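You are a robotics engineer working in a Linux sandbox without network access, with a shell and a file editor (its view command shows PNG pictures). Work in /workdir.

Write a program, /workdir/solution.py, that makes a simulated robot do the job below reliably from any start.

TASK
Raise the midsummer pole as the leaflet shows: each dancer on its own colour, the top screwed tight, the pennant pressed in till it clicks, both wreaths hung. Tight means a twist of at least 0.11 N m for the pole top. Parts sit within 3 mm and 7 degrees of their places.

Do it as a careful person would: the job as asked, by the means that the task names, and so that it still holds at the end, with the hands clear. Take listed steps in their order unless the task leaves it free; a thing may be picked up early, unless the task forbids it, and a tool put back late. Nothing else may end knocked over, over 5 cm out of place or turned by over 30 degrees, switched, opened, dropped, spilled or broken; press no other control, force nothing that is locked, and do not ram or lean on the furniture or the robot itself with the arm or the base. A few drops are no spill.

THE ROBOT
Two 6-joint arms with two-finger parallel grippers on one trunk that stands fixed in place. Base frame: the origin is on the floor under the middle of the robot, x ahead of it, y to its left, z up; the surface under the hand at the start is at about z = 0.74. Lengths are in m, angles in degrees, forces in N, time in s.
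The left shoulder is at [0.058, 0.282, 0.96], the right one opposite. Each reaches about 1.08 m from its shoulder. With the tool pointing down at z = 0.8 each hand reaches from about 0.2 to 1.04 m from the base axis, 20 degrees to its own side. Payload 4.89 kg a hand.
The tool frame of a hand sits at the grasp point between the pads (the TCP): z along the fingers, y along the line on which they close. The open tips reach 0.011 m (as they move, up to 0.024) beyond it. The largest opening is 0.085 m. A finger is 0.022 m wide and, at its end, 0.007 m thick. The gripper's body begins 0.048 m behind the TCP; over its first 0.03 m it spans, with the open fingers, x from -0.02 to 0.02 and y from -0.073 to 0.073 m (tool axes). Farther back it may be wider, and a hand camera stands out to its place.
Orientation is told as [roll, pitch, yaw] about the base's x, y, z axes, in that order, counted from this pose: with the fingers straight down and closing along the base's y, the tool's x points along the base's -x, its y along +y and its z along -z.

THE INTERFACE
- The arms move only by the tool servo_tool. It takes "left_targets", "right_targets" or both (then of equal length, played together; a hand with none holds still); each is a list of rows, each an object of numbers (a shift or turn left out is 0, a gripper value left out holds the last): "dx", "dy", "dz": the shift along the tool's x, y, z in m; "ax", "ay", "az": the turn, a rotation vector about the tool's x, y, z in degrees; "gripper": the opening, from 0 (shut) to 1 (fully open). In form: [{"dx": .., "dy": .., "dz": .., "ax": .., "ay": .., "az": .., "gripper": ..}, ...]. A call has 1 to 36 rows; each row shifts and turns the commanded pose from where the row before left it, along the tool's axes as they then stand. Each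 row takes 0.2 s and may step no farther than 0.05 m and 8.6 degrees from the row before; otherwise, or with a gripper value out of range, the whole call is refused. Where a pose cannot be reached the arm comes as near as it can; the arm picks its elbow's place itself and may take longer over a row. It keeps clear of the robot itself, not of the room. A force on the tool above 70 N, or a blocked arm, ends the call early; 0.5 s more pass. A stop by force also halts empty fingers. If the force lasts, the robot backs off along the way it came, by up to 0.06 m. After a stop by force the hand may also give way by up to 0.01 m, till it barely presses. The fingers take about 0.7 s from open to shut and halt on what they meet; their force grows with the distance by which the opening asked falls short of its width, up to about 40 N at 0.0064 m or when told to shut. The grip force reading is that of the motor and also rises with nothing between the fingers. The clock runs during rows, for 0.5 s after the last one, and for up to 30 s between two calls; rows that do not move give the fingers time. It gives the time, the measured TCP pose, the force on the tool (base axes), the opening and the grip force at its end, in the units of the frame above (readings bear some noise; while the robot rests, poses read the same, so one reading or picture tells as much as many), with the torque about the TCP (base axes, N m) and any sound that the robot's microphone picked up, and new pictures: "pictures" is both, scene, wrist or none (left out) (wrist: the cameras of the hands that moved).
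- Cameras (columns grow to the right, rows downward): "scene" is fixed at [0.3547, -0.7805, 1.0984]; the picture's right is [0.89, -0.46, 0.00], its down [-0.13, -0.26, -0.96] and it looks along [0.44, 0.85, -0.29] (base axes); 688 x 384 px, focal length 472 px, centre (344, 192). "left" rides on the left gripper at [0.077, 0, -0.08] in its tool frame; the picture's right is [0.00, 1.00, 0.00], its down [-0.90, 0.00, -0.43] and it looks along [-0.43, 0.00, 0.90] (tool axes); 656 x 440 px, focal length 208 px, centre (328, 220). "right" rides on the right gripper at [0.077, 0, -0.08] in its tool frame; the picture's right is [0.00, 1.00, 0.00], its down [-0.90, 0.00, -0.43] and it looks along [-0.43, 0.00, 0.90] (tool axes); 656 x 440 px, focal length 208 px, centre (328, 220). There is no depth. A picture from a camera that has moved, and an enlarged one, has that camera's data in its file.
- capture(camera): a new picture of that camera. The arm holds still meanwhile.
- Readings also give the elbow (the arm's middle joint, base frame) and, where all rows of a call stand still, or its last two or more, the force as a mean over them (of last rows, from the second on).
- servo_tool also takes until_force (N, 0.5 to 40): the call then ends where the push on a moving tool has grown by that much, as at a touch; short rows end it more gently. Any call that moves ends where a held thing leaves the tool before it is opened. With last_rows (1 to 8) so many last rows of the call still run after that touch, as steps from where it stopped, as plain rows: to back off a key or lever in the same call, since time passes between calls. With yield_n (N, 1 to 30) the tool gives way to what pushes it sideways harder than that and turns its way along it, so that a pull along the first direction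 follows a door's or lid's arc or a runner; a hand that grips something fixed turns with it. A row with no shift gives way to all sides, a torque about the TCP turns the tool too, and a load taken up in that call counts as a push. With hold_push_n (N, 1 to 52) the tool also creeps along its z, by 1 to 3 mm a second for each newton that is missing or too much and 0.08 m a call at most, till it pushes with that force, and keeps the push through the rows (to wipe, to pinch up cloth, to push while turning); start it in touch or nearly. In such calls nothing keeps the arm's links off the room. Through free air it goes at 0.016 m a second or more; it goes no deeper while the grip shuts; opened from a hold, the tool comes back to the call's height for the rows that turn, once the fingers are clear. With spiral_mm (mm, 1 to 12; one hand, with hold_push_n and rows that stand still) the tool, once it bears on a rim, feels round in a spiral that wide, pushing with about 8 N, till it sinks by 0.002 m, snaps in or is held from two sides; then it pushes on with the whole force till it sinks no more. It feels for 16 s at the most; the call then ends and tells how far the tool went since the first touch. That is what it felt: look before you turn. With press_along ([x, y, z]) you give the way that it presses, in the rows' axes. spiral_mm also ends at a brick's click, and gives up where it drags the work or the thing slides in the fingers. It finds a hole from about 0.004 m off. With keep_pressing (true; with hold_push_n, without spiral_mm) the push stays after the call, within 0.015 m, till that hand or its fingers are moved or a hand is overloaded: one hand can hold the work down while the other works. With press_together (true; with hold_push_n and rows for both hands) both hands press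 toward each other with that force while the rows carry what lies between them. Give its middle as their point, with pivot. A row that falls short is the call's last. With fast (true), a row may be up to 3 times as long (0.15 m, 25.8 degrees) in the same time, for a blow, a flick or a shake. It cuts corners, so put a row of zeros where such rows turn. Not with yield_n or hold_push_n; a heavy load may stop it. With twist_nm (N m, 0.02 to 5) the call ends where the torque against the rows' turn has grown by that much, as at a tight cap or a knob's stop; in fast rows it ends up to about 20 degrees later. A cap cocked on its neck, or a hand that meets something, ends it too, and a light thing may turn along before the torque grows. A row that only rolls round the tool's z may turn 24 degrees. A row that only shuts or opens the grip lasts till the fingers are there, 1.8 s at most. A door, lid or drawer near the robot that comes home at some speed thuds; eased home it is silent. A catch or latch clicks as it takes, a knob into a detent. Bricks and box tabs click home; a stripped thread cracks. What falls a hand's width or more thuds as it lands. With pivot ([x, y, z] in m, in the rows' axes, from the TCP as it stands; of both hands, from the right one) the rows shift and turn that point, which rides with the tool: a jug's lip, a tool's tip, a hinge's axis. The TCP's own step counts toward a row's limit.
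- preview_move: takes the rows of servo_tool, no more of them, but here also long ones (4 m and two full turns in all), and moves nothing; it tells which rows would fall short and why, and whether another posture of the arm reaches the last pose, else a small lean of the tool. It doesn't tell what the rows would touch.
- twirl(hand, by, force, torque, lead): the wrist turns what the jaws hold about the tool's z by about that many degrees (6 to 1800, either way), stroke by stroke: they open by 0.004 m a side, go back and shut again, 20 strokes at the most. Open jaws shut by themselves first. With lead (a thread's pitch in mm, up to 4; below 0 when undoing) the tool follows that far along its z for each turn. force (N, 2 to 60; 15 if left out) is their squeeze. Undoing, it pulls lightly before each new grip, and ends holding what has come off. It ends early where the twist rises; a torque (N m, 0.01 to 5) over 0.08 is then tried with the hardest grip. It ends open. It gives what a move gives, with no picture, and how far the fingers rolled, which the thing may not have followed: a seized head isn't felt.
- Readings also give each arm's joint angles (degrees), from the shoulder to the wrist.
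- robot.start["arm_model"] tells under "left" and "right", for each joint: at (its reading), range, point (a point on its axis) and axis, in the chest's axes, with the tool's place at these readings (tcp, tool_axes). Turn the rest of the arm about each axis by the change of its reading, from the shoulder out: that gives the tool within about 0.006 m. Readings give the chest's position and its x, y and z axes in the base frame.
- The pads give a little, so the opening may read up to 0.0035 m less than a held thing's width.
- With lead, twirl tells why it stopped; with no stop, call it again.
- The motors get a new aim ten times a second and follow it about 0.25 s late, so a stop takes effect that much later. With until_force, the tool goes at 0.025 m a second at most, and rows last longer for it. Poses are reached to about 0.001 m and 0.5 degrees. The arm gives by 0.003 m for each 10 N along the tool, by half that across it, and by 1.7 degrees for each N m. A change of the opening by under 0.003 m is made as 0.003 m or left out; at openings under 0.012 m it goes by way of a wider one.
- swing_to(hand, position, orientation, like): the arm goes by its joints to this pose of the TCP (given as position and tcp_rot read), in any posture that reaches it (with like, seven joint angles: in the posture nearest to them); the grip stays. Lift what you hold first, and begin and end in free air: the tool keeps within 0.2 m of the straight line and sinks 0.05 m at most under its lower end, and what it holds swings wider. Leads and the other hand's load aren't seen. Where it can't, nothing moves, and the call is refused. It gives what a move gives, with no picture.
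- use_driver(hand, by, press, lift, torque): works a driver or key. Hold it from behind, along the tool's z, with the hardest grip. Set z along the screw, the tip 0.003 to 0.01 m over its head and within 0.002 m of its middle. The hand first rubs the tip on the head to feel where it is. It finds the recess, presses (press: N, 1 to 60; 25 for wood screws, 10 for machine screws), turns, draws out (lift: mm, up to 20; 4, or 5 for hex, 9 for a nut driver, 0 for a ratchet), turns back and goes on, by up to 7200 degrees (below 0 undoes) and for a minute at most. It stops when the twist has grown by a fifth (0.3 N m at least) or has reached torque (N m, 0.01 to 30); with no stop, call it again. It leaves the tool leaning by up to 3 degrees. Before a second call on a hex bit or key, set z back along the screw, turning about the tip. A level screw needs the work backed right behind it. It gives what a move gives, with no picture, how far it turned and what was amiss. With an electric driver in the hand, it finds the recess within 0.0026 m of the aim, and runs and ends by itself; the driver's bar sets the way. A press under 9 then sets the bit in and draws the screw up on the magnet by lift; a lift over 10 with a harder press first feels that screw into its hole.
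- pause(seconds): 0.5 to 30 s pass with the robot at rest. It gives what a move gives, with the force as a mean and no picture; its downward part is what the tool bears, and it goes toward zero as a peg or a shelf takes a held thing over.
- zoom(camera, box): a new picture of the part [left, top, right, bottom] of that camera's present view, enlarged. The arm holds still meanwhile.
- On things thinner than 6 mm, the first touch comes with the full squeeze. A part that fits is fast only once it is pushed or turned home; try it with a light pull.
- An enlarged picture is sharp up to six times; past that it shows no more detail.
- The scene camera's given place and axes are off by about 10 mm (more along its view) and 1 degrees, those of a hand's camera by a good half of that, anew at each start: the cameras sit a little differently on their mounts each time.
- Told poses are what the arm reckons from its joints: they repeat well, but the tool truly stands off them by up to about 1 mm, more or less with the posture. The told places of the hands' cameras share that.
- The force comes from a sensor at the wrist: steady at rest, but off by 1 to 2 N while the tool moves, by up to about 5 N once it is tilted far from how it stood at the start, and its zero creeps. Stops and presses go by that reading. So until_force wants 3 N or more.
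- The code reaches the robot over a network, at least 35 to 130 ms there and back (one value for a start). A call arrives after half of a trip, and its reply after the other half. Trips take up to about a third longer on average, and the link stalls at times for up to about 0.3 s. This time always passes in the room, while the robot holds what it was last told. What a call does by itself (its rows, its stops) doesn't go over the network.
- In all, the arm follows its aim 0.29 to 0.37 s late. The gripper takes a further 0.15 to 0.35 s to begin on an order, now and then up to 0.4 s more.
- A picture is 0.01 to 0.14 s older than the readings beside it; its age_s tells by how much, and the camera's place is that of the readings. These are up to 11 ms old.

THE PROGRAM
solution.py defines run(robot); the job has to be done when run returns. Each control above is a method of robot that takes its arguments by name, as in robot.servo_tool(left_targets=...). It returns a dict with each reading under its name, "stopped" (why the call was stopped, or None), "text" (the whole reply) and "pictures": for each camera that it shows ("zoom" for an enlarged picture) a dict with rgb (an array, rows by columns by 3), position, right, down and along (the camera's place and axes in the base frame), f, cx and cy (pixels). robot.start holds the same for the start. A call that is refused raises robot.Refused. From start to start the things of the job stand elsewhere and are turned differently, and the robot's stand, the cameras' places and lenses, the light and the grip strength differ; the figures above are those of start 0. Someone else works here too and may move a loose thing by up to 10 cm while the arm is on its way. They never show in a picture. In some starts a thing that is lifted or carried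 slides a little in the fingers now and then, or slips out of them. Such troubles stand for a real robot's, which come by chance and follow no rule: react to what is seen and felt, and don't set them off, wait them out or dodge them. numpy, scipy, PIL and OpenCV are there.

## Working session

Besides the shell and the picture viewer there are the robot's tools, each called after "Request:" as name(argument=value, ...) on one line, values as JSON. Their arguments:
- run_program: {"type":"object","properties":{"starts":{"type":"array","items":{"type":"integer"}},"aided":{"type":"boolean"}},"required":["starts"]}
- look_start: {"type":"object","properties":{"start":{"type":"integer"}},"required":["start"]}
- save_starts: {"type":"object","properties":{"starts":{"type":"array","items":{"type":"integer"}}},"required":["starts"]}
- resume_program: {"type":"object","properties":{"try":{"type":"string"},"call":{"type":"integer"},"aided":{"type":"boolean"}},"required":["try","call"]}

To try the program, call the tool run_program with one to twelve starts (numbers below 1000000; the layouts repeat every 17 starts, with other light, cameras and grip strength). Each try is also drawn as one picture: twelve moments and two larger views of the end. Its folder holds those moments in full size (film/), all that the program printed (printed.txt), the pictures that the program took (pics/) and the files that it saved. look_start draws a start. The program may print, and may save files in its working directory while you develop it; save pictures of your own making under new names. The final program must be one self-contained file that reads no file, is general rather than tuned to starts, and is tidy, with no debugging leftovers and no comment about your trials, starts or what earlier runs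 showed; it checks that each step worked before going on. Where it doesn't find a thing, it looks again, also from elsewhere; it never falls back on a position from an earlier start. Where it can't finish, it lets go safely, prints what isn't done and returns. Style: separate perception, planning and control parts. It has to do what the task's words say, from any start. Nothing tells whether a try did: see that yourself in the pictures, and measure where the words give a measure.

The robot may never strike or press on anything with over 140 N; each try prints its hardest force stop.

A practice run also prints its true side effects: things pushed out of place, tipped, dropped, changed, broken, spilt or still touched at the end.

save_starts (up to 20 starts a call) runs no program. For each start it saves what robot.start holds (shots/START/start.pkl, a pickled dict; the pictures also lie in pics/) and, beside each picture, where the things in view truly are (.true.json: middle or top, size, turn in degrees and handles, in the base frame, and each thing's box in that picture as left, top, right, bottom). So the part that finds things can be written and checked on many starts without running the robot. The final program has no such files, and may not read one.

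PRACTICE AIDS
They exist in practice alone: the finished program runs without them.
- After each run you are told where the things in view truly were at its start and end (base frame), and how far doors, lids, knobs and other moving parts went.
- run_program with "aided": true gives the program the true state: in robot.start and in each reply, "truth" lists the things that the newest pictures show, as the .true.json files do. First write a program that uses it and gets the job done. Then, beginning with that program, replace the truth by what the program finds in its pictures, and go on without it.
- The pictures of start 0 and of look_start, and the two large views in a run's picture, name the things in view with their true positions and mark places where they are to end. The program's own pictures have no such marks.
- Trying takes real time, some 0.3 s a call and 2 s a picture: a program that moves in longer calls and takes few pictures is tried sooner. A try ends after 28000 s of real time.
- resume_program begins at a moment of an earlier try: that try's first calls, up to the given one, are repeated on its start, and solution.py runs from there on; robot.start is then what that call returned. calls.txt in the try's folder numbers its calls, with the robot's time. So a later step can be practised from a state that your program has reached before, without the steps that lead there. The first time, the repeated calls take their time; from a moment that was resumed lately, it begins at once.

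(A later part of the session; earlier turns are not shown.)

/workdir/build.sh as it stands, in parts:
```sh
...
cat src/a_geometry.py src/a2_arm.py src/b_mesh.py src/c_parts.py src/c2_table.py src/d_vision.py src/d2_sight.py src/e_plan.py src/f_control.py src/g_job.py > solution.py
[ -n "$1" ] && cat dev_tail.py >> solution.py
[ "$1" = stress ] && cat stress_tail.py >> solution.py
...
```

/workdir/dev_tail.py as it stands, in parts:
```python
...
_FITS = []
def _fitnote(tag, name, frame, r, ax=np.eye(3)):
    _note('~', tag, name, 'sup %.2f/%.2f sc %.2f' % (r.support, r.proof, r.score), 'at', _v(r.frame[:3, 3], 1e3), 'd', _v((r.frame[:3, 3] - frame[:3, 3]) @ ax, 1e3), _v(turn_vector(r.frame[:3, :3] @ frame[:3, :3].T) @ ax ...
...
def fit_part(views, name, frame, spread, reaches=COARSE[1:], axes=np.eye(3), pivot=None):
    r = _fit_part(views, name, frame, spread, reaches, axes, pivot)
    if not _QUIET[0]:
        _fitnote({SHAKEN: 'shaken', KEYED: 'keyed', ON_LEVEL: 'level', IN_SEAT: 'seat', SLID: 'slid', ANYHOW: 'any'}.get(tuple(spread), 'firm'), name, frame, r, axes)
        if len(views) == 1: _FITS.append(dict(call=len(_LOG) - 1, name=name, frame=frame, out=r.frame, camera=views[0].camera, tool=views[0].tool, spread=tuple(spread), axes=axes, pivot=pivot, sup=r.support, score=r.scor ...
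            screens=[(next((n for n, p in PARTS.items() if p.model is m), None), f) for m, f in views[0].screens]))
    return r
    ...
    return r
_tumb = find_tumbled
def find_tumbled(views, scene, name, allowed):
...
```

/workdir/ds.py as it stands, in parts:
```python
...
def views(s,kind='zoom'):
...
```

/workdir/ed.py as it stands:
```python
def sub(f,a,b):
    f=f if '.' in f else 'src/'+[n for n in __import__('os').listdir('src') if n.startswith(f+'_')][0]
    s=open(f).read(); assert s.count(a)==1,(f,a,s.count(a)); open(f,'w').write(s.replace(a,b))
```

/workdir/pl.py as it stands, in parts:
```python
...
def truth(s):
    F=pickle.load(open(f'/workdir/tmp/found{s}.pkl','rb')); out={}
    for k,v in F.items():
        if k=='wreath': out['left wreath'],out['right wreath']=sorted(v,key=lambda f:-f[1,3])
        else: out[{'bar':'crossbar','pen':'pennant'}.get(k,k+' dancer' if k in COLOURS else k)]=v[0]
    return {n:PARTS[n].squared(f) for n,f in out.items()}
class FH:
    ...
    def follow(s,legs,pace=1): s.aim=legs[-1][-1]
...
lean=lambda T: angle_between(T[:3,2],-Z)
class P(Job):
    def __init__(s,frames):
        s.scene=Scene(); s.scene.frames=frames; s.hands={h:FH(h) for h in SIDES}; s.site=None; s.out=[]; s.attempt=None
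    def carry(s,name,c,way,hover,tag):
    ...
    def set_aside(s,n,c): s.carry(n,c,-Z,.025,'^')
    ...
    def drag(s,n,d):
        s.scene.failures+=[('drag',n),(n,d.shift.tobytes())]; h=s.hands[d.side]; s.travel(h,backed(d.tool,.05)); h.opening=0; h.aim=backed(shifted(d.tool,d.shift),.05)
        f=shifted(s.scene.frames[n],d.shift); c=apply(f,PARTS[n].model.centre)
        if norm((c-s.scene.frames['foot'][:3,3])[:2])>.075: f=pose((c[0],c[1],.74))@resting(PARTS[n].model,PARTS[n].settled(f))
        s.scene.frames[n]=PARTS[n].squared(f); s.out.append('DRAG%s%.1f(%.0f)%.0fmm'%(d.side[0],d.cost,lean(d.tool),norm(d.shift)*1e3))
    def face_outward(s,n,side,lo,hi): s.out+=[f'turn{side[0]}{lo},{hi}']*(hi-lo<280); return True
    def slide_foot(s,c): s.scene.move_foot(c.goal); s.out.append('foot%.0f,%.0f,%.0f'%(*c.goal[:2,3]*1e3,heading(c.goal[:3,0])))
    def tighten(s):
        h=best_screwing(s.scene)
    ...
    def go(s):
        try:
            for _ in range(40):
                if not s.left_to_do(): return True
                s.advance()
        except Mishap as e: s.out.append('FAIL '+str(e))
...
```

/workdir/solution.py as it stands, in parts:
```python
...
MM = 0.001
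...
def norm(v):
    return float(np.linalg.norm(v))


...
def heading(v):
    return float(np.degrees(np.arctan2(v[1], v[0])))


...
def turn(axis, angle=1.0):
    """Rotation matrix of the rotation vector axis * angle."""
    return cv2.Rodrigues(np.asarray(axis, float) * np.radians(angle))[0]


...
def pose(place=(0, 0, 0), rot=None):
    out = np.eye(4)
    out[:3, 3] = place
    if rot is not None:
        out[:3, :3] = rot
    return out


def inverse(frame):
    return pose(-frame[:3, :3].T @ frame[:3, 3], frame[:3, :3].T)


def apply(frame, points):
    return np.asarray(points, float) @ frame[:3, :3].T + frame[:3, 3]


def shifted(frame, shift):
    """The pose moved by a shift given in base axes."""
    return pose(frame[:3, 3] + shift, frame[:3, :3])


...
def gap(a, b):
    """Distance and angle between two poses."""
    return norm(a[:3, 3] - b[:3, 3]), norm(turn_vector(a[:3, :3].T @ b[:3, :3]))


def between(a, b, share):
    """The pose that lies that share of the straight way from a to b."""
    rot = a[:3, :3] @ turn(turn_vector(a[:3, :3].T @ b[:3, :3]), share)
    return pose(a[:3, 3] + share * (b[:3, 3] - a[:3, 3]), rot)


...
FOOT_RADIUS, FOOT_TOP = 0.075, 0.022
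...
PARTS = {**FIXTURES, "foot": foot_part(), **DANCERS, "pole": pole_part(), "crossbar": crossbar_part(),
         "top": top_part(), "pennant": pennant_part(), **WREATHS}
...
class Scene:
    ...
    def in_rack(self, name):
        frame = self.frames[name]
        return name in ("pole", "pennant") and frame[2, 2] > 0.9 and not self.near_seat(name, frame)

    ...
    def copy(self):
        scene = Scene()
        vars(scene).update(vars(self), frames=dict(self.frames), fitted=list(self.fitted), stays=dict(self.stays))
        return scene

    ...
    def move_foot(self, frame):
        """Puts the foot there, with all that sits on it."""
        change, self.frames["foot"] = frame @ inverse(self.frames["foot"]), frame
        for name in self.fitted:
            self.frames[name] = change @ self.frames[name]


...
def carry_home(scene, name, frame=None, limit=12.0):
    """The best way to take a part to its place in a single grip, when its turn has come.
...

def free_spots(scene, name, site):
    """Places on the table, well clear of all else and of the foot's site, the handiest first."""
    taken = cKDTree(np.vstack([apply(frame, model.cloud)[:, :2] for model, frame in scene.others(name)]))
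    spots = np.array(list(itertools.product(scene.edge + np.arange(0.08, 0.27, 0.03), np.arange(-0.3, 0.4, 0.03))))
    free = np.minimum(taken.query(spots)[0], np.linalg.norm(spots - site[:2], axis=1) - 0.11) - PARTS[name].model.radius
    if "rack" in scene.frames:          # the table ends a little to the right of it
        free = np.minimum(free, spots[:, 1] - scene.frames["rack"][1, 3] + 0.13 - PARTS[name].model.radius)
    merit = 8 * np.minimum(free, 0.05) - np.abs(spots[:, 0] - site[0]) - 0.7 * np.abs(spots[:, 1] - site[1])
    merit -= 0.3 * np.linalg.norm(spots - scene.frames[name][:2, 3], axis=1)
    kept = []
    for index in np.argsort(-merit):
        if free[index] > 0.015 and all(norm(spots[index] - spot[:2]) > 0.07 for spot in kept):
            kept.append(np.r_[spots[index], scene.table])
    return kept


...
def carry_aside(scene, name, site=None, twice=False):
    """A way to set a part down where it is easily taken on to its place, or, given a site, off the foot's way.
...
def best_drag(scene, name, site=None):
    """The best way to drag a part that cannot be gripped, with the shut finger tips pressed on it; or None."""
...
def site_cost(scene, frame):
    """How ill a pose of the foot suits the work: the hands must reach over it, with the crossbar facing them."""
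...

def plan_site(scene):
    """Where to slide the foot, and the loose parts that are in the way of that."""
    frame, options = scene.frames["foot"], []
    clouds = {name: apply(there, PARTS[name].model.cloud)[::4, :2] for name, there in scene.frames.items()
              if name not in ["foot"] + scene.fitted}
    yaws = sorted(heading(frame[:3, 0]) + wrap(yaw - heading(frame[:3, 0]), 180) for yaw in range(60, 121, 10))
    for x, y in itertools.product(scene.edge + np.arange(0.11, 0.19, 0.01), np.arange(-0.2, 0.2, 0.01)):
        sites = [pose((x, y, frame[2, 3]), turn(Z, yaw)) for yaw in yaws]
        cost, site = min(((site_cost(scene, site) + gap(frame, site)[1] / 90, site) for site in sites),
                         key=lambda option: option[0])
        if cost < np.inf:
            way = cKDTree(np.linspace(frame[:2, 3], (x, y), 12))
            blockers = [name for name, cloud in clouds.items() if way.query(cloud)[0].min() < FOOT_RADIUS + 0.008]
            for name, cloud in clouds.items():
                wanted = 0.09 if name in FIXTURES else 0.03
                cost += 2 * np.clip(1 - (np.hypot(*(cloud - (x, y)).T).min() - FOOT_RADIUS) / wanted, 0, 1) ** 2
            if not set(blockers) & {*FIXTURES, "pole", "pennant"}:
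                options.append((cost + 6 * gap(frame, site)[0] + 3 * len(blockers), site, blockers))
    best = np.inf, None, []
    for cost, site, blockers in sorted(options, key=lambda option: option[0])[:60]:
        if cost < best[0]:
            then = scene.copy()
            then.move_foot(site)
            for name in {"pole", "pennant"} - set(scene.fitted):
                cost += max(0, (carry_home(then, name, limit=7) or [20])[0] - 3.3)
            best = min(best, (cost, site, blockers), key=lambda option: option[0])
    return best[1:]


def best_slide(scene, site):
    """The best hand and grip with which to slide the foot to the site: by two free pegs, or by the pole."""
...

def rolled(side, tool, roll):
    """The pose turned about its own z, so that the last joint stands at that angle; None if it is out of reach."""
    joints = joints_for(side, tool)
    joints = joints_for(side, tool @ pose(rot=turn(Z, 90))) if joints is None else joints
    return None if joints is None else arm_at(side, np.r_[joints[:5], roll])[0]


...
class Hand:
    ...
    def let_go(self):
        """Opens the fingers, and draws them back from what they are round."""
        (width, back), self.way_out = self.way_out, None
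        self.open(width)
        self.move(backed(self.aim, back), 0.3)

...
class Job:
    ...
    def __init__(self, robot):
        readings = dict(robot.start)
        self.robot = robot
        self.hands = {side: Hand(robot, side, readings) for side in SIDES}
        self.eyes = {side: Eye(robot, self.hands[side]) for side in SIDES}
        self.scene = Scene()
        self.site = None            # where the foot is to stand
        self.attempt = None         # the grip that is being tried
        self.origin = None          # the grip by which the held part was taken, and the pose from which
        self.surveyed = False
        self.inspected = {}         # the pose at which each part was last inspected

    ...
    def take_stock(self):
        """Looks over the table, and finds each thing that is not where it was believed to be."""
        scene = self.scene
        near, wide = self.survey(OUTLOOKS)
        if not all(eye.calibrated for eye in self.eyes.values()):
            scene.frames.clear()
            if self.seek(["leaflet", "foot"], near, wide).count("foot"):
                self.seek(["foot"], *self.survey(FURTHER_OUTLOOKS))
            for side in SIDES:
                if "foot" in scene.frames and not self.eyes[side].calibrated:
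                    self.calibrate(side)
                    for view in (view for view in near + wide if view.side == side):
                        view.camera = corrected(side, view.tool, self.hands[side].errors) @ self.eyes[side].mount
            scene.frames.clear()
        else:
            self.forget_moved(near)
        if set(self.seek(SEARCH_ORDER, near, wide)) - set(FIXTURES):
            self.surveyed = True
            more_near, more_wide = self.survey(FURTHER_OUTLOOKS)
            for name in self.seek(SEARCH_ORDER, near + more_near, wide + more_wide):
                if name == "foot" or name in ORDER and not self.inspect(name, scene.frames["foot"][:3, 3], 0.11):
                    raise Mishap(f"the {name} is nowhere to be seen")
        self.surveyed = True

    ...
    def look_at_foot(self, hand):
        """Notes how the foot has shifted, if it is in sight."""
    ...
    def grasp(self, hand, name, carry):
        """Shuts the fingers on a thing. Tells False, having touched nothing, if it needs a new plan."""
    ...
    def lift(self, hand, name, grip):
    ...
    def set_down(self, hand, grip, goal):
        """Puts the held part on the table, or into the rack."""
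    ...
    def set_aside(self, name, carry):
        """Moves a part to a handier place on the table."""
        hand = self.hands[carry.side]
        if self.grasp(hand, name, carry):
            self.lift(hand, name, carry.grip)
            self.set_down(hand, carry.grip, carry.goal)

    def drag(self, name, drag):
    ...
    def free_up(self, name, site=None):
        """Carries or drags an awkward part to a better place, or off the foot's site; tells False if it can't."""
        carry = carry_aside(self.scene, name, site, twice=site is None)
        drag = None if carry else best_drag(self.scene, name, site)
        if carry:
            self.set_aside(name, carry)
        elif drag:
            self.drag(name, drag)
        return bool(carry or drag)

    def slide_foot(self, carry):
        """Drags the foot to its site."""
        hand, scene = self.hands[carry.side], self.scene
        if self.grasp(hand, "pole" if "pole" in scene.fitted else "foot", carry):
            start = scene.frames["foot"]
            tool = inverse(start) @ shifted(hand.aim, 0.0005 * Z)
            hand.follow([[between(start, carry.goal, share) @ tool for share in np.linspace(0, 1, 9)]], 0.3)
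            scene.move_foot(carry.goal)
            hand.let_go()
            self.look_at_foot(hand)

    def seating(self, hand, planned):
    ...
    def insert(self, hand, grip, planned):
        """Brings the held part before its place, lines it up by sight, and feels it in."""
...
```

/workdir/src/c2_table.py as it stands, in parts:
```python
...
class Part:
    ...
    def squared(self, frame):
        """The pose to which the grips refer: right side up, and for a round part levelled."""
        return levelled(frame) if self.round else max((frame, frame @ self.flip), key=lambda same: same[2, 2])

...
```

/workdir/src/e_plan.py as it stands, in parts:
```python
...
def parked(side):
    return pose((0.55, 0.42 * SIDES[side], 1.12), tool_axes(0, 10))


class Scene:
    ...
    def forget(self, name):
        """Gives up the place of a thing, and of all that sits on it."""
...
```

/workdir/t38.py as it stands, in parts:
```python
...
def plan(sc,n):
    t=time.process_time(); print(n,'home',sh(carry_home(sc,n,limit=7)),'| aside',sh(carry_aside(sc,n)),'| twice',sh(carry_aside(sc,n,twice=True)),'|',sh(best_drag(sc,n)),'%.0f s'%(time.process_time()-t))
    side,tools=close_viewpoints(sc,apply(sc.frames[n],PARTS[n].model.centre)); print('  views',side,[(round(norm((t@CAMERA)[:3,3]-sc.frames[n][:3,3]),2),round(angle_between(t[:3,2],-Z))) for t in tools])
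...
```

```bash
cd /workdir; cat src/d2_sight.py
```

```text
# =============================================================================
# PERCEPTION: the hand cameras' mounts, and where the things are
# =============================================================================
SEARCH_ORDER = [*FIXTURES, "foot", *list(DANCERS)[:-1], "crossbar", *WREATHS, "pole", "pennant", "top", "white dancer"]
SEEN, SURE = 0.6, 1.1       # the least merit of a fit: where the thing is expected, and where it is not
COARSE, FINE = (0.012, 0.006, 0.003, 0.0015, 0.0008, 0.0005), (0.003, 0.0015, 0.0008, 0.0005)

# How far a pose may be off: three shifts and three turns.
ON_LEVEL = (0.005, 0.005, 0.0001, 0.2, 0.2, 6)      # lying on the table (base axes)
KEYED = (0.002, 0.002, 0.0001, 0.7, 0.7, 0.02)      # standing in a square hole (base axes)
IN_SEAT = (0.002, 0.002, 0.0001, 0.7, 0.7, 2)       # fitted (base axes)
SWAYED = (0.003, 0.003, 0.0007, 2.5, 1.5, 2.5)      # leaning in the slot of a foot that may be pushed (base axes)
ANYHOW = (0.006, 0.006, 0.006, 8, 8, 8)
FIRM = (0.0015, 0.001, 0.0003, 1, 0.3, 3)           # held as it was taken (tool axes)
SLID = (0.006, 0.001, 0.006, 1, 12, 1)              # moved between the pads (tool axes)


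def merit_of(found):
    return np.nan_to_num(found.score) + found.support if found else 0.0


def screened(views, scene, *left_out):
    """The views, told which of the known things may stand in the way."""
    for view in views:
        view.screens = view.in_hand + scene.others(*left_out)
    return views


def fit_part(views, name, frame, spread, reaches=COARSE[1:], axes=np.eye(3), pivot=None):
    """Fits a part's pose; a round one keeps its spin, whichever way its pattern faces."""
    part = PARTS[name]
    spin = 40.0 * (len(part.looks) > 1 or name == "pole" and abs(frame[2, 2]) < 0.5)
    if name == "pole" and abs(frame[:3, 2] @ axes[:, 2]) < 0.85:
        spin = max(spin, 6.0)
    found = max((fit(views, part.model, frame @ look, spread, reaches, axes, pivot, spin) for look in part.looks),
                key=merit_of)
    found.frame = part.nearest(frame, found.frame)
    return found


def fit_nearby(views, name, frame, spread):
    """Fits a part's pose, starting from places round the given one as well if that proves poor."""
    found = fit_part(views, name, frame, spread, pivot=frame[:3, 3])
    if found.proof < 0.5 and spread[0] > 0.004:
        starts = [shifted(frame, 0.007 * level(angle)) for angle in range(0, 360, 60)]
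        best = max((fit_part(views, name, start, spread, COARSE, pivot=start[:3, 3]) for start in starts),
                   key=lambda other: merit_of(other) + other.proof)
        return best if best.proof > 0.5 and merit_of(best) > merit_of(found) + 0.1 else found
    return found


def fit_cross(views, frame):
    """Fits the crossbar's pose together with the pole's, which has play to lean in its slot."""
    def worth(found):
        return found.support + found.proof

    pivot = apply(frame, (TENON / 2 - SHOULDER) * Z)
    upright, fits = turned(frame, turn_onto(frame[:3, 2], Z), pivot), []
    for shift in [np.zeros(3)] + [0.007 * level(angle) for angle in range(0, 360, 60)]:
        for along, across in itertools.product((0, 1.5, -1.5, 3, -3), (0,) if shift.any() else (0, 1.5, -1.5)):
            start = shifted(turned(upright, turn(frame[:3, 1], along) @ turn(frame[:3, 0], across), pivot), shift)
            fits.append(fit(views, CROSS, start, SWAYED, COARSE[1:], pivot=pivot + shift))
        if max(map(worth, fits)) > 1.35:
            break
    return max(fits, key=worth)


def region(low, high):
    return lambda points: ((points[:, :2] > low) & (points[:, :2] < high)).all(axis=1)


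def around(place, distance):
    return region(place[:2] - distance, place[:2] + distance)


def sunk(scene, name, frame):
    """Whether a part at that pose would lie partly within the table or the foot."""
    if name not in ORDER or "foot" not in scene.frames:
        return False
    points = apply(inverse(scene.frames["foot"]) @ frame, PARTS[name].model.cloud)
    ground = np.where(np.hypot(*points[:, :2].T) < FOOT_RADIUS - 0.004, FOOT_TOP, 0)
    return (points[:, 2] < ground - 0.005).mean() > 0.05


def find(views, scene, name, allowed, fallen=False):
    """Seeks a thing that stands or lies on the table, within the allowed region. Gives its Fit, or None."""
    part, large = PARTS[name], name in FIXTURES
    rests = [shifted(rest, scene.table * Z) for rest in part.laid + part.fallen * fallen]
    entries = search(views, part.model, rests, part.key, allowed, 0.007 if large else 0.003)
    if large and name != "rack":
        return Fit(entries[0][1], 1.0, entries[0][0]) if entries and entries[0][0] > 0.35 else None
    fits = [fit_part(views, name, frame, ON_LEVEL, COARSE[1:4]) for score, frame in entries[:5] if score > 0.25]
    best = max((found for found in fits if not sunk(scene, name, found.frame)), key=merit_of, default=None)
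    if merit_of(best) < 0.7:
        return None
    if name == "pole" and best.frame[2, 2] > 0.9 and "rack" in scene.frames:
        place = np.r_[apply(best.frame, part.model.centre)[:2], rests[0][2, 3]]
        best = fit_part(views, name, pose(place, scene.frames["rack"][:3, :3]), KEYED, COARSE[1:4])
    best.frame = part.squared(best.frame)
    return best


def find_tumbled(views, scene, name, allowed):
    """Seeks a part that may be propped up in any way, on the table or on the foot. Gives its Fit, or None."""
    part, entries, on_foot = PARTS[name], [], around(scene.frames["foot"][:3, 3], FOOT_RADIUS + 0.015)
    for height, where in ((0, allowed), (FOOT_TOP, lambda points: allowed(points) & on_foot(points))):
        rests = [shifted(rest, (scene.table + height) * Z) for rest in part.tumbled()]
        entries += search(views, part.model, rests, part.key, where, each=30)
    entries = [entry for entry in distinct(part.model, entries, 0.006, 14) if entry[0] > 0.25]
    rough = sorted((fit(views, part.model, frame, ANYHOW, COARSE[:3]) for _, frame in entries), key=merit_of)
    fits = [fit_part(views, name, found.frame, ANYHOW) for found in rough[-4:]]
    best = max((found for found in fits if not sunk(scene, name, found.frame)), key=merit_of, default=None)
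    if merit_of(best) < 0.8:
        return None
    best.frame = part.squared(best.frame)
    return best


def find_anyhow(views, scene, name, allowed):
    """Seeks a part however it has come to lie; it is taken to lie flat unless it plainly doesn't."""
    flat = find(views, scene, name, allowed, fallen=True)
    if flat and flat.score > 0.85 and flat.support > 0.75:
        return flat
    tumbled = find_tumbled(views, scene, name, allowed)
    return tumbled if merit_of(tumbled) > merit_of(flat) + 0.1 else flat


def find_anywhere(views, scene, name, fallen):
    """Seeks a thing all over the table, but for the places where it has been looked for in vain."""
    def allowed(points):
        vain = [around(place, 0.03)(points) for other, place in scene.mirages if other == name]
        return region((0.6, -0.55), (1.3, 0.85) if name in FIXTURES else (1.1, 0.7))(points) & ~np.any(vain, axis=0)

    found = find(screened(views, scene), scene, name, allowed, fallen)
    if fallen and name in ORDER and "foot" in scene.frames and merit_of(found) < SURE:
        return max((found, find_tumbled(views, scene, name, allowed)), key=merit_of)
    return found


def find_seated(views, scene, name):
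    """The part's Fit if the views show it in its place (a pennant any way round, and at any depth), else None."""
    views, seats = screened(views, scene, name), scene.seats(name)[0][:1]
    if name == "pennant":
        seats = [shifted(seats[0] @ spin, rise * Z) for spin in spins(36) for rise in (0, PARTS[name].stiff)]
    score, seat = max(((np.nan_to_num(resemblance(views, PARTS[name].model, seat)), seat) for seat in seats),
                      key=lambda entry: entry[0])
    if score < 0.25:
        return None
    found = fit_part(views, name, seat, KEYED if name == "pole" else IN_SEAT)
    return found if found.score > 0.6 and merit_of(found) > SURE and gap(found.frame, seat)[0] < 0.005 else None


def looks_gone(views, scene, name):
    """Whether the views show plainly that a thing is not where it is believed to be."""
    part = PARTS[name]
    views = screened(views, scene, name)
    if not resemblance(views, part.model, scene.frames[name]) < 0.4:
        return False
    found = fit_part(views, name, scene.frames[name], ON_LEVEL, COARSE[1:4])
    return merit_of(found) < 0.55 or gap(found.frame, scene.frames[name])[0] > 0.006


def calibrate(side, sightings, foot, height_spread):
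    """A camera's mount, the errors of its arm's joints, and the foot's pose; None if the sightings do not agree.

    Each sighting is a told pose of the tool, and the foot's pose as the camera saw it from there."""
    def solved(x):
        frame = pose(foot[:3, 3] + x[10:13] * MM, turn(Z, x[13]) @ foot[:3, :3])
        return CAMERA @ pose(x[:3] * MM, turn(x[3:6])), np.r_[0, x[6:10], 0], frame

    def misses(x):
        mount, errors, frame = solved(x)
        offsets = [inverse(frame) @ corrected(side, tool, errors) @ mount @ seen for tool, seen in sightings]
        return np.array([np.r_[apply(offset, FOOT_TOP * Z) - FOOT_TOP * Z, turn_vector(offset[:3, :3])]
                         for offset in offsets])

    def weighed(x):
        spreads = np.repeat([8, 0.8, 0.3], [3, 3, 4])
        return np.r_[(misses(x) / np.repeat([0.0004, 0.15], 3)).ravel(), x[:10] / spreads, x[12] * MM / height_spread]

    sightings = list(sightings)
    while len(sightings) > 4:
        x = least_squares(weighed, np.zeros(14), loss="soft_l1").x
        distances = np.linalg.norm(misses(x)[:, :3], axis=1)
        if distances.max() < 0.0015:
            return solved(x)
        del sightings[np.argmax(distances)]
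    return None


def pose_in_hand(view, name, frame, touch):
    """Fits a held part, which may have slid or swung about the point where the pads touch it."""
    def worth(found):
        return found.proof + 0.5 * found.support - 6 * norm(apply(found.frame, touch) - pivot)

    axes, pivot = view.tool[:3, :3], apply(frame, touch)
    thin = name == "pennant" and abs(frame[:3, 1] @ axes[:, 1]) > 0.7
    view.gloom, view.screens = 2.0, [(SLIT, view.tool)] if thin else view.in_hand[:1]
    spread = FIRM[:5] + (0.1 if name == "pole" else FIRM[5],)
    firm = max((fit_part([view], name, frame @ pose(rot=turn(Z, twist)), spread, FINE, axes, pivot)
                for twist in ((0, 5, -5, 10, -10) if thin else (0,))), key=worth)
    if firm.support > 0.8 and firm.proof > (0.87 if thin else 0.72):
        return firm
    slides = [(0, 0), *itertools.product((0, -0.007, 0.007), (-0.004, 0.004, 0.011, 0.018)), (0.014, 0), (-0.014, 0)]
    swings = (0, 5, -5, 12, -12) if name in ("pole", "pennant") else (0, 14, -14)
    guesses = [shifted(turned(frame, turn(axes[:, 1], swing), pivot), axes @ (x, 0, z))
               for (x, z), swing in itertools.product(slides, swings)]
    rough = [fit([view], PARTS[name].model, guess, SLID, (0.005, 0.003, 0.0015), axes, pivot) for guess in guesses]
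    best = sorted(rough, key=worth)[-6:]
    slid = max((fit_part([view], name, found.frame, SLID, FINE, axes, pivot) for found in best), key=worth)
    return slid if slid.support > 0.6 and worth(slid) - worth(firm) > 0.1 else firm


def facing_of(view, frame):
    """The heading in which a standing dancer looks; None if neither of its eyes is in sight."""
    toward, angles = heading(view.eye - frame[:3, 3]), np.arange(-78, 79)
    band = [frame[:3, 3] + 0.0088 * level(toward + angle) + 0.043 * Z for angle in angles]
    bright = shade_of(view.colours(view.project(band)[0], 1))[:, 2]
    dip = np.maximum(np.minimum(bright[:-24], bright[24:]) - bright[12:-12] - 0.3, 0)
    marks, count = ndimage.label(dip)
    eyes = [np.average(angles[12:-12], weights=dip * (marks == mark)) for mark in range(1, count + 1)
            if dip[marks == mark].sum() > 0.6]
    if len(eyes) == 2 and abs(eyes[1] - eyes[0] - EYES_APART) < 8:
        return toward + np.mean(eyes)
    return toward + eyes[0] + np.sign(eyes[0]) * EYES_APART / 2 if len(eyes) == 1 and abs(eyes[0]) > 15 else None


class Eye:
    """A hand's camera."""

    def __init__(self, robot, hand):
        self.robot, self.hand = robot, hand
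        self.mount, self.calibrated = CAMERA, False
        picture = robot.capture(camera=hand.side)["pictures"][hand.side]
        self.table_colour, self.lens = None, View(picture, CAMERA, (1, 1, 1))

    def view(self, box=None):
        """A new picture: the whole, or the box (left, top, right, bottom) of it enlarged."""
        if box is None:
            picture = self.robot.capture(camera=self.hand.side)["pictures"][self.hand.side]
        else:
            picture = self.robot.zoom(camera=self.hand.side, box=[float(side) for side in box])["pictures"]["zoom"]
        if self.table_colour is None:
            self.table_colour = np.median(np.asarray(picture["rgb"])[100:380, 130:530, :3].reshape(-1, 3), axis=0)
        view = View(picture, self.hand.tool @ self.mount, self.table_colour)
        view.side, view.tool = self.hand.side, self.hand.tool
        view.in_hand = [(fingers_model(self.hand.opening), view.tool)]
        if self.hand.holds:
            view.in_hand.append((PARTS[self.hand.holds].model, view.tool @ self.hand.held))
        return view

    def view_round(self, points, margin):
        """A new picture, enlarged round the points."""
        self.lens.camera = self.hand.tool @ self.mount
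        pixels, depths = self.lens.project(points)
        pad, size = margin * self.lens.f / max(depths.mean(), 0.05), self.lens.size
        low, high = np.clip([pixels.min(axis=0) - pad, pixels.max(axis=0) + pad], 0, size)
        half = size / 2 * max(((high - low) / size).max(), 1 / 6)
        middle = np.clip((low + high) / 2, half, size - half)
        return self.view(None if half[0] > 0.47 * size[0] else np.r_[middle - half, middle + half])

    def view_of(self, name, frame, margin=0.012):
        """A new picture, enlarged round a thing."""
        view = self.view_round(apply(frame, PARTS[name].model.points), margin)
        view.gloom = 0.0 if name == "foot" else 0.6
        return view
```

```bash
cd /workdir; cat > tmp/e1.py <<'EOF'
import sys; sys.path.insert(0,'/workdir')
from ed import sub
sub('e','''def plan_site(scene):
    """Where to slide the foot, and the loose parts that are in the way of that."""
    frame, options = scene.frames["foot"], []
    clouds = {name: apply(there, PARTS[name].model.cloud)[::4, :2] for name, there in scene.frames.items()
              if name not in ["foot"] + scene.fitted}
''','''def ground_plans(scene):
    """Points of each loose thing, as seen from above."""
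    return {name: apply(frame, PARTS[name].model.cloud)[::4, :2] for name, frame in scene.frames.items()
            if name not in ["foot"] + scene.fitted}


def in_foot_way(start, end, clouds):
    """The things, given by their ground plans, to which the foot would come too near as it slides."""
    way = cKDTree(np.linspace(start, end, 12))
    return [name for name, cloud in clouds.items()
            if way.query(cloud)[0].min() < min(FOOT_RADIUS + 0.008, np.hypot(*(cloud - start).T).min() - MM)]


def plan_site(scene):
    """Where to slide the foot, and the loose parts that are in the way of that."""
    frame, clouds, options = scene.frames["foot"], ground_plans(scene), []
''')
sub('e','''            way = cKDTree(np.linspace(frame[:2, 3], (x, y), 12))
            blockers = [name for name, cloud in clouds.items() if way.query(cloud)[0].min() < FOOT_RADIUS + 0.008]
''','''            blockers = in_foot_way(frame[:2, 3], (x, y), clouds)
''')
sub('e','''def rolled(side, tool, roll):''','''def slide_away(scene, name):
    """A slide of the foot, with all that stands on it, after which a part that lies near it can be taken; or None."""
    frame, clouds, options = scene.frames["foot"], ground_plans(scene), []
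    if np.hypot(*(clouds[name] - frame[:2, 3]).T).min() < FOOT_RADIUS - 0.004 or scene.in_rack(name):
        return None
    for x, y in itertools.product(scene.edge + np.arange(0.1, 0.27, 0.02), np.arange(-0.2, 0.25, 0.02)):
        if y > right_end(scene) + FOOT_RADIUS and not in_foot_way(frame[:2, 3], (x, y), clouds):
            for angle in (0, 30, -30):
                site = pose((x, y, frame[2, 3]), turn(Z, angle) @ frame[:3, :3])
                options.append((min(site_cost(scene, site), 4) + 15 * gap(frame, site)[0] + abs(angle) / 25, site))
    for _, site in sorted(options, key=lambda option: option[0])[:150]:
        then = scene.copy()
        then.move_foot(between(frame, site, 0.9))
        carry = (carry_home(then, name, limit=14) or carry_aside(then, name)) and best_slide(scene, site)
        if carry:
            return carry
    return None


def rolled(side, tool, roll):''')
sub('e','''def free_spots(scene, name, site):''','''def right_end(scene):
    """How far to the right the table surely reaches: a little beyond the rack."""
    return scene.frames["rack"][1, 3] - 0.13 if "rack" in scene.frames else -0.35


def free_spots(scene, name, site):''')
sub('e','''    free = np.minimum(taken.query(spots)[0], np.linalg.norm(spots - site[:2], axis=1) - 0.11) - PARTS[name].model.radius
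    if "rack" in scene.frames:          # the table ends a little to the right of it
        free = np.minimum(free, spots[:, 1] - scene.frames["rack"][1, 3] + 0.13 - PARTS[name].model.radius)
''','''    free = np.min([taken.query(spots)[0], np.linalg.norm(spots - site[:2], axis=1) - 0.11,
                   spots[:, 1] - right_end(scene)], axis=0) - PARTS[name].model.radius
''')
sub('g','''    def slide_foot(self, carry):
        """Drags the foot to its site."""
''','''    def slide_foot(self, carry):
        """Drags the foot to its site; tells False if that needs a new plan."""
''')
sub('g','''        if self.grasp(hand, "pole" if "pole" in scene.fitted else "foot", carry):
            start = scene.frames["foot"]
            tool = inverse(start) @ shifted(hand.aim, 0.0005 * Z)
            hand.follow([[between(start, carry.goal, share) @ tool for share in np.linspace(0, 1, 9)]], 0.3)
            scene.move_foot(carry.goal)
            hand.let_go()
            self.look_at_foot(hand)
''','''        if not self.grasp(hand, "pole" if "pole" in scene.fitted else "foot", carry):
            return False
        start = scene.frames["foot"]
        tool = inverse(start) @ shifted(hand.aim, 0.0005 * Z)
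        hand.follow([[between(start, carry.goal, share) @ tool for share in np.linspace(0, 1, 9)]], 0.3)
        scene.move_foot(carry.goal)
        hand.let_go()
        self.look_at_foot(hand)
        return True

    def make_room(self, name):
        """Slides the foot away from a part that no hand can get at; tells False if that won't help."""
        scene = self.scene
        carry = scene.failures.count(("room", name)) < 3 and slide_away(scene, name)
        if carry:
            scene.failures.append(("room", name))
            if self.slide_foot(carry):
                self.room_for, scene.vague = name, scene.vague | {name}
        return bool(carry)
''')
sub('g','''        carry = carry_aside(self.scene, name, site, twice=site is None)
        drag = None if carry else best_drag(self.scene, name, site)
        if carry:
            self.set_aside(name, carry)
        elif drag:
            self.drag(name, drag)
        return bool(carry or drag)
''','''        carry = carry_aside(self.scene, name, site, twice=site is None)
        if carry:
            self.set_aside(name, carry)
        elif site is not None or not self.make_room(name):
            drag = best_drag(self.scene, name, site)
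            if drag is None:
                return False
            self.drag(name, drag)
        return True
''')
sub('g','''        self.site = None            # where the foot is to stand
''','''        self.site = None            # where the foot is to stand
        self.room_for = None        # the part for whose sake it has left that site
''')
sub('g','''        scene = self.scene
        if self.site is not None:
''','''        scene = self.scene
        if self.room_for and self.room_for not in (scene.finished if self.room_for == "pennant" else scene.fitted):
            return False
        self.room_for = None
        if self.site is not None:
''')
sub('g','''            self.lift(hand, name, carry.grip)
            self.set_down(hand, carry.grip, carry.goal)
''','''            self.lift(hand, name, carry.grip)
            self.set_down(hand, carry.grip, carry.goal)
''')
sub('pl.py',"s.site=None; s.out=[]","s.site=None; s.room_for=None; s.out=[]")
sub('pl.py',"""heading(c.goal[:3,0])))
    def tighten""","""heading(c.goal[:3,0]))); return True
    def make_sure(s,n): s.scene.vague=s.scene.vague-{n}
    def tighten""")
sub('pl.py',"f=shifted(s.scene.frames[n],d.shift); c=","f=shifted(s.scene.frames[n],d.shift*(n!='pennant' or lean(d.tool)<5)); c=")
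sub('dev_tail.py',"SHAKEN: 'shaken', ","")
sub('dev_tail.py',"_tumb = find_tumbled","""_cross = fit_cross
def fit_cross(views, frame):
    t0 = _time.process_time(); r = _cross(views, frame); _fitnote('cross %.0fs' % (_time.process_time() - t0), 'crossbar', frame, r)
    _FITS.append(dict(call=len(_LOG) - 1, name='cross', frame=frame, out=r.frame, camera=views[0].camera, tool=views[0].tool, sup=r.support, score=r.score, screens=[(next((n for n, p in PARTS.items() if p.model is m), None), f) for m, f in views[0].screens]))
    return r
_tumb = find_tumbled""")
EOF
python tmp/e1.py; export OMP_NUM_THREADS=1 OPENBLAS_NUM_THREADS=1; cp solution.py tmp/solution_026.py
(time timeout 400 python pd.py 1 10 pennant) > tmp/pdA.txt 2>&1 &
(time timeout 400 python pd2.py 2 10 pennant left_wreath) > tmp/pdB.txt 2>&1; wait; cat tmp/pdA.txt tmp/pdB.txt
```

```text
pennant 8 at781,-157 pennant:r4.6w6(1,90)
pennant 6 at783,-72 pennant:r4.7w6(1,90)
pennant 1 at767,-84 foot700,100,-90 pennant:r4.6w6(1,90)
pennant 4 at779,-181 pennant:r4.2w6(1,90)
pennant 9 at740,-114 foot740,20,120 ^pennant:r8.1w6(1,1) pennant:r3.7w6(1,90)
pennant 8 at743,-115 foot720,40,-90 pennant:r5.1w6(1,90)
pennant 14 at789,-215 pennant:r3.6w6(1,90)
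pennant 12 at720,-137 foot720,-0,90 pennant:r5.1w6(1,90)
pennant 6 at753,-76 foot720,80,80 pennant:r6.1w6(1,90)
pennant 16 at716,-188 pennant:r6.2w6(1,90)

real	2m14.118s
user	2m12.795s
sys	0m0.156s
pennant 14 ONFOOT at750,-90 FAIL no hand can bring the pennant to its place
left wreath 15 ONFOOT at744,72 FAIL no hand can bring the left wreath to its place
pennant 5 ONFOOT at725,-27 FAIL no hand can bring the pennant to its place
left wreath 2 TOUCH at710,346
pennant 12 TOUCH at858,-76 DRAGr3.6(15)65mm DRAGr3.8(15)90mm DRAGr4.4(15)90mm DRAGr7.4(15)90mm FAIL no hand can bring the pennant to its place
left wreath 11 ONFOOT at699,66 ^left:l8.5w56(40,40)
pennant 7 ONFOOT at740,-90 FAIL no hand can bring the pennant to its place
left wreath 4 TOUCH at766,61 ^left:l6.1w56(30,30)
pennant 12 TOUCH at865,-124 pennant:r3.7w6(1,90)
left wreath 7 TOUCH at843,150

real	2m15.476s
user	2m14.046s
sys	0m0.313s
```

```bash
cd /workdir; cat dropstat.py | head -40; ls runs | tail -30; ls tmp/fail_*
```

```text
import glob,re,sys,numpy as np
for f in sorted(glob.glob('runs/02*/trace.txt')):
    L=open(f).read().split('\n')
    for i,l in enumerate(L):
        m=re.search(r'DROP (.*) \[(.*)\]',l)
        if m:
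            p=np.array(m[2].split(),float); r=None
            for k in L[i:i+40]:
                q=re.search(r'~ (?:find|tumbled) '+m[1]+r'.* at \[(.*?)\].*zz (\S+)',k)
                if q: r=np.array(q[1].split(),float); zz=q[2]
                if re.search('make_sure|fit_in|set_aside|free_up',k): break
            print(f.split('/')[1][:3]+'_'+f.split('/')[1][9:],'%-14s'%m[1],p.round().astype(int),'->',None if r is None else ((r-p)[:2].round().astype(int),'%.0f'%np.hypot(*(r-p)[:2]),zz))
020_start3
020_start5
020_start7
021_start0
021_start2
021_start4
021_start6
022_start10
022_start11
022_start12
022_start13
022_start8
022_start9
023_start12
024_start12
025_start10
025_start13
025_start9
026_start102
026_start120
026_start138
026_start156
026_start174
026_start192
026_start210
026_start228
026_start246
026_start264
026_start282
026_start300
tmp/fail_1_1.pkl
tmp/fail_1_10.pkl
tmp/fail_1_11.pkl
tmp/fail_1_15.pkl
tmp/fail_1_16.pkl
tmp/fail_1_17.pkl
tmp/fail_1_21.pkl
tmp/fail_1_23.pkl
tmp/fail_1_5.pkl
tmp/fail_1_7.pkl
tmp/fail_2_0.pkl
tmp/fail_2_1.pkl
tmp/fail_2_10.pkl
tmp/fail_2_13.pkl
tmp/fail_2_2.pkl
tmp/fail_2_23.pkl
tmp/fail_2_4.pkl
tmp/fail_2_5.pkl
tmp/fail_2_6.pkl
tmp/fail_2_7.pkl
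tmp/fail_2_8.pkl
tmp/fail_2_9.pkl
```

```bash
cd /workdir; ls runs/026_start174; cat > pe.py <<'EOF'
# end states of 026 with the plan-only harness
from pl import *
class Done(Exception): pass
class D(P):
    def fit_in(s,n,c):
        if n==s.target and not s.dropped:
            s.dropped=True; part=PARTS[n]; s.scene.forget(n)
            f=pose((*s.at,.74),turn(Z,s.yaw))@(part.fallen or part.laid)[0]
            s.scene.frames[n]=part.squared(f); s.out=['foot%.0f,%.0f'%tuple(s.scene.frames['foot'][:2,3]*1e3),'|']; s.hands[c.side].aim=parked(c.side); return
        P.fit_in(s,n,c)
        if n==s.target and s.dropped and n!='pennant': raise Done
    def face_outward(s,*a): return True
    def press_pennant(s): s.scene.finished.add('pennant')
cases={'174':(174%17,'pennant',(.821,.057)),'228':(228%17,'pennant',(.709,-.137)),'264':(264%17,'right wreath',(.959,-.019))}
for k in sys.argv[1:]:
  l,n,at=cases[k]
  for yaw in (0,70,160,250)[:4 if n=='pennant' else 2]:
    t=time.time(); d=D(truth(l)); d.target,d.dropped,d.at,d.yaw=n,False,at,yaw
    try: d.go()
    except Done: pass
    print(k,yaw,*d.out,'t%.0f'%(time.time()-t),flush=True)
EOF
export OMP_NUM_THREADS=1 OPENBLAS_NUM_THREADS=1; timeout 500 python pe.py 174 > tmp/a.txt 2>&1 & timeout 500 python pe.py 228 264 > tmp/b.txt 2>&1; wait; cat tmp/a.txt tmp/b.txt
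```

```text
calls.txt
film
film.png
pics
printed.txt
solution.py
174 0 foot780,-50 | foot720,-100,90 pennant:l3.4w6(1,90) foot720,-110,90 right:l6.4w56(20,66) t16
174 70 foot780,-50 | foot720,-100,90 pennant:l3.7w6(1,90) foot720,-110,90 right:l6.4w56(20,66) t18
174 160 foot780,-50 | ^pennant:l8.2w6(1,1) pennant:l3.8w6(1,90) t18
174 250 foot780,-50 | foot720,-100,90 pennant:l3.6w6(1,90) foot720,-110,90 right:l6.4w56(20,66) t18
228 0 foot740,-30 | pennant:r4.4w6(1,90) t15
228 70 foot740,-30 | foot720,-0,-90 pennant:r3.4w6(1,90) foot720,0,-90 t18
228 160 foot740,-30 | foot720,40,-90 pennant:r3.8w6(1,90) foot720,0,-90 t19
228 250 foot740,-30 | foot760,-20,-90 ^pennant:l8.1w6(1,1) pennant:l3.6w6(1,90) foot740,-30,-90 t22
264 0 foot750,0 | ^right:r5.7w56(30,30) t16
264 70 foot750,0 | foot740,-20,90 ^right:l5.9w56(30,30) t16
```

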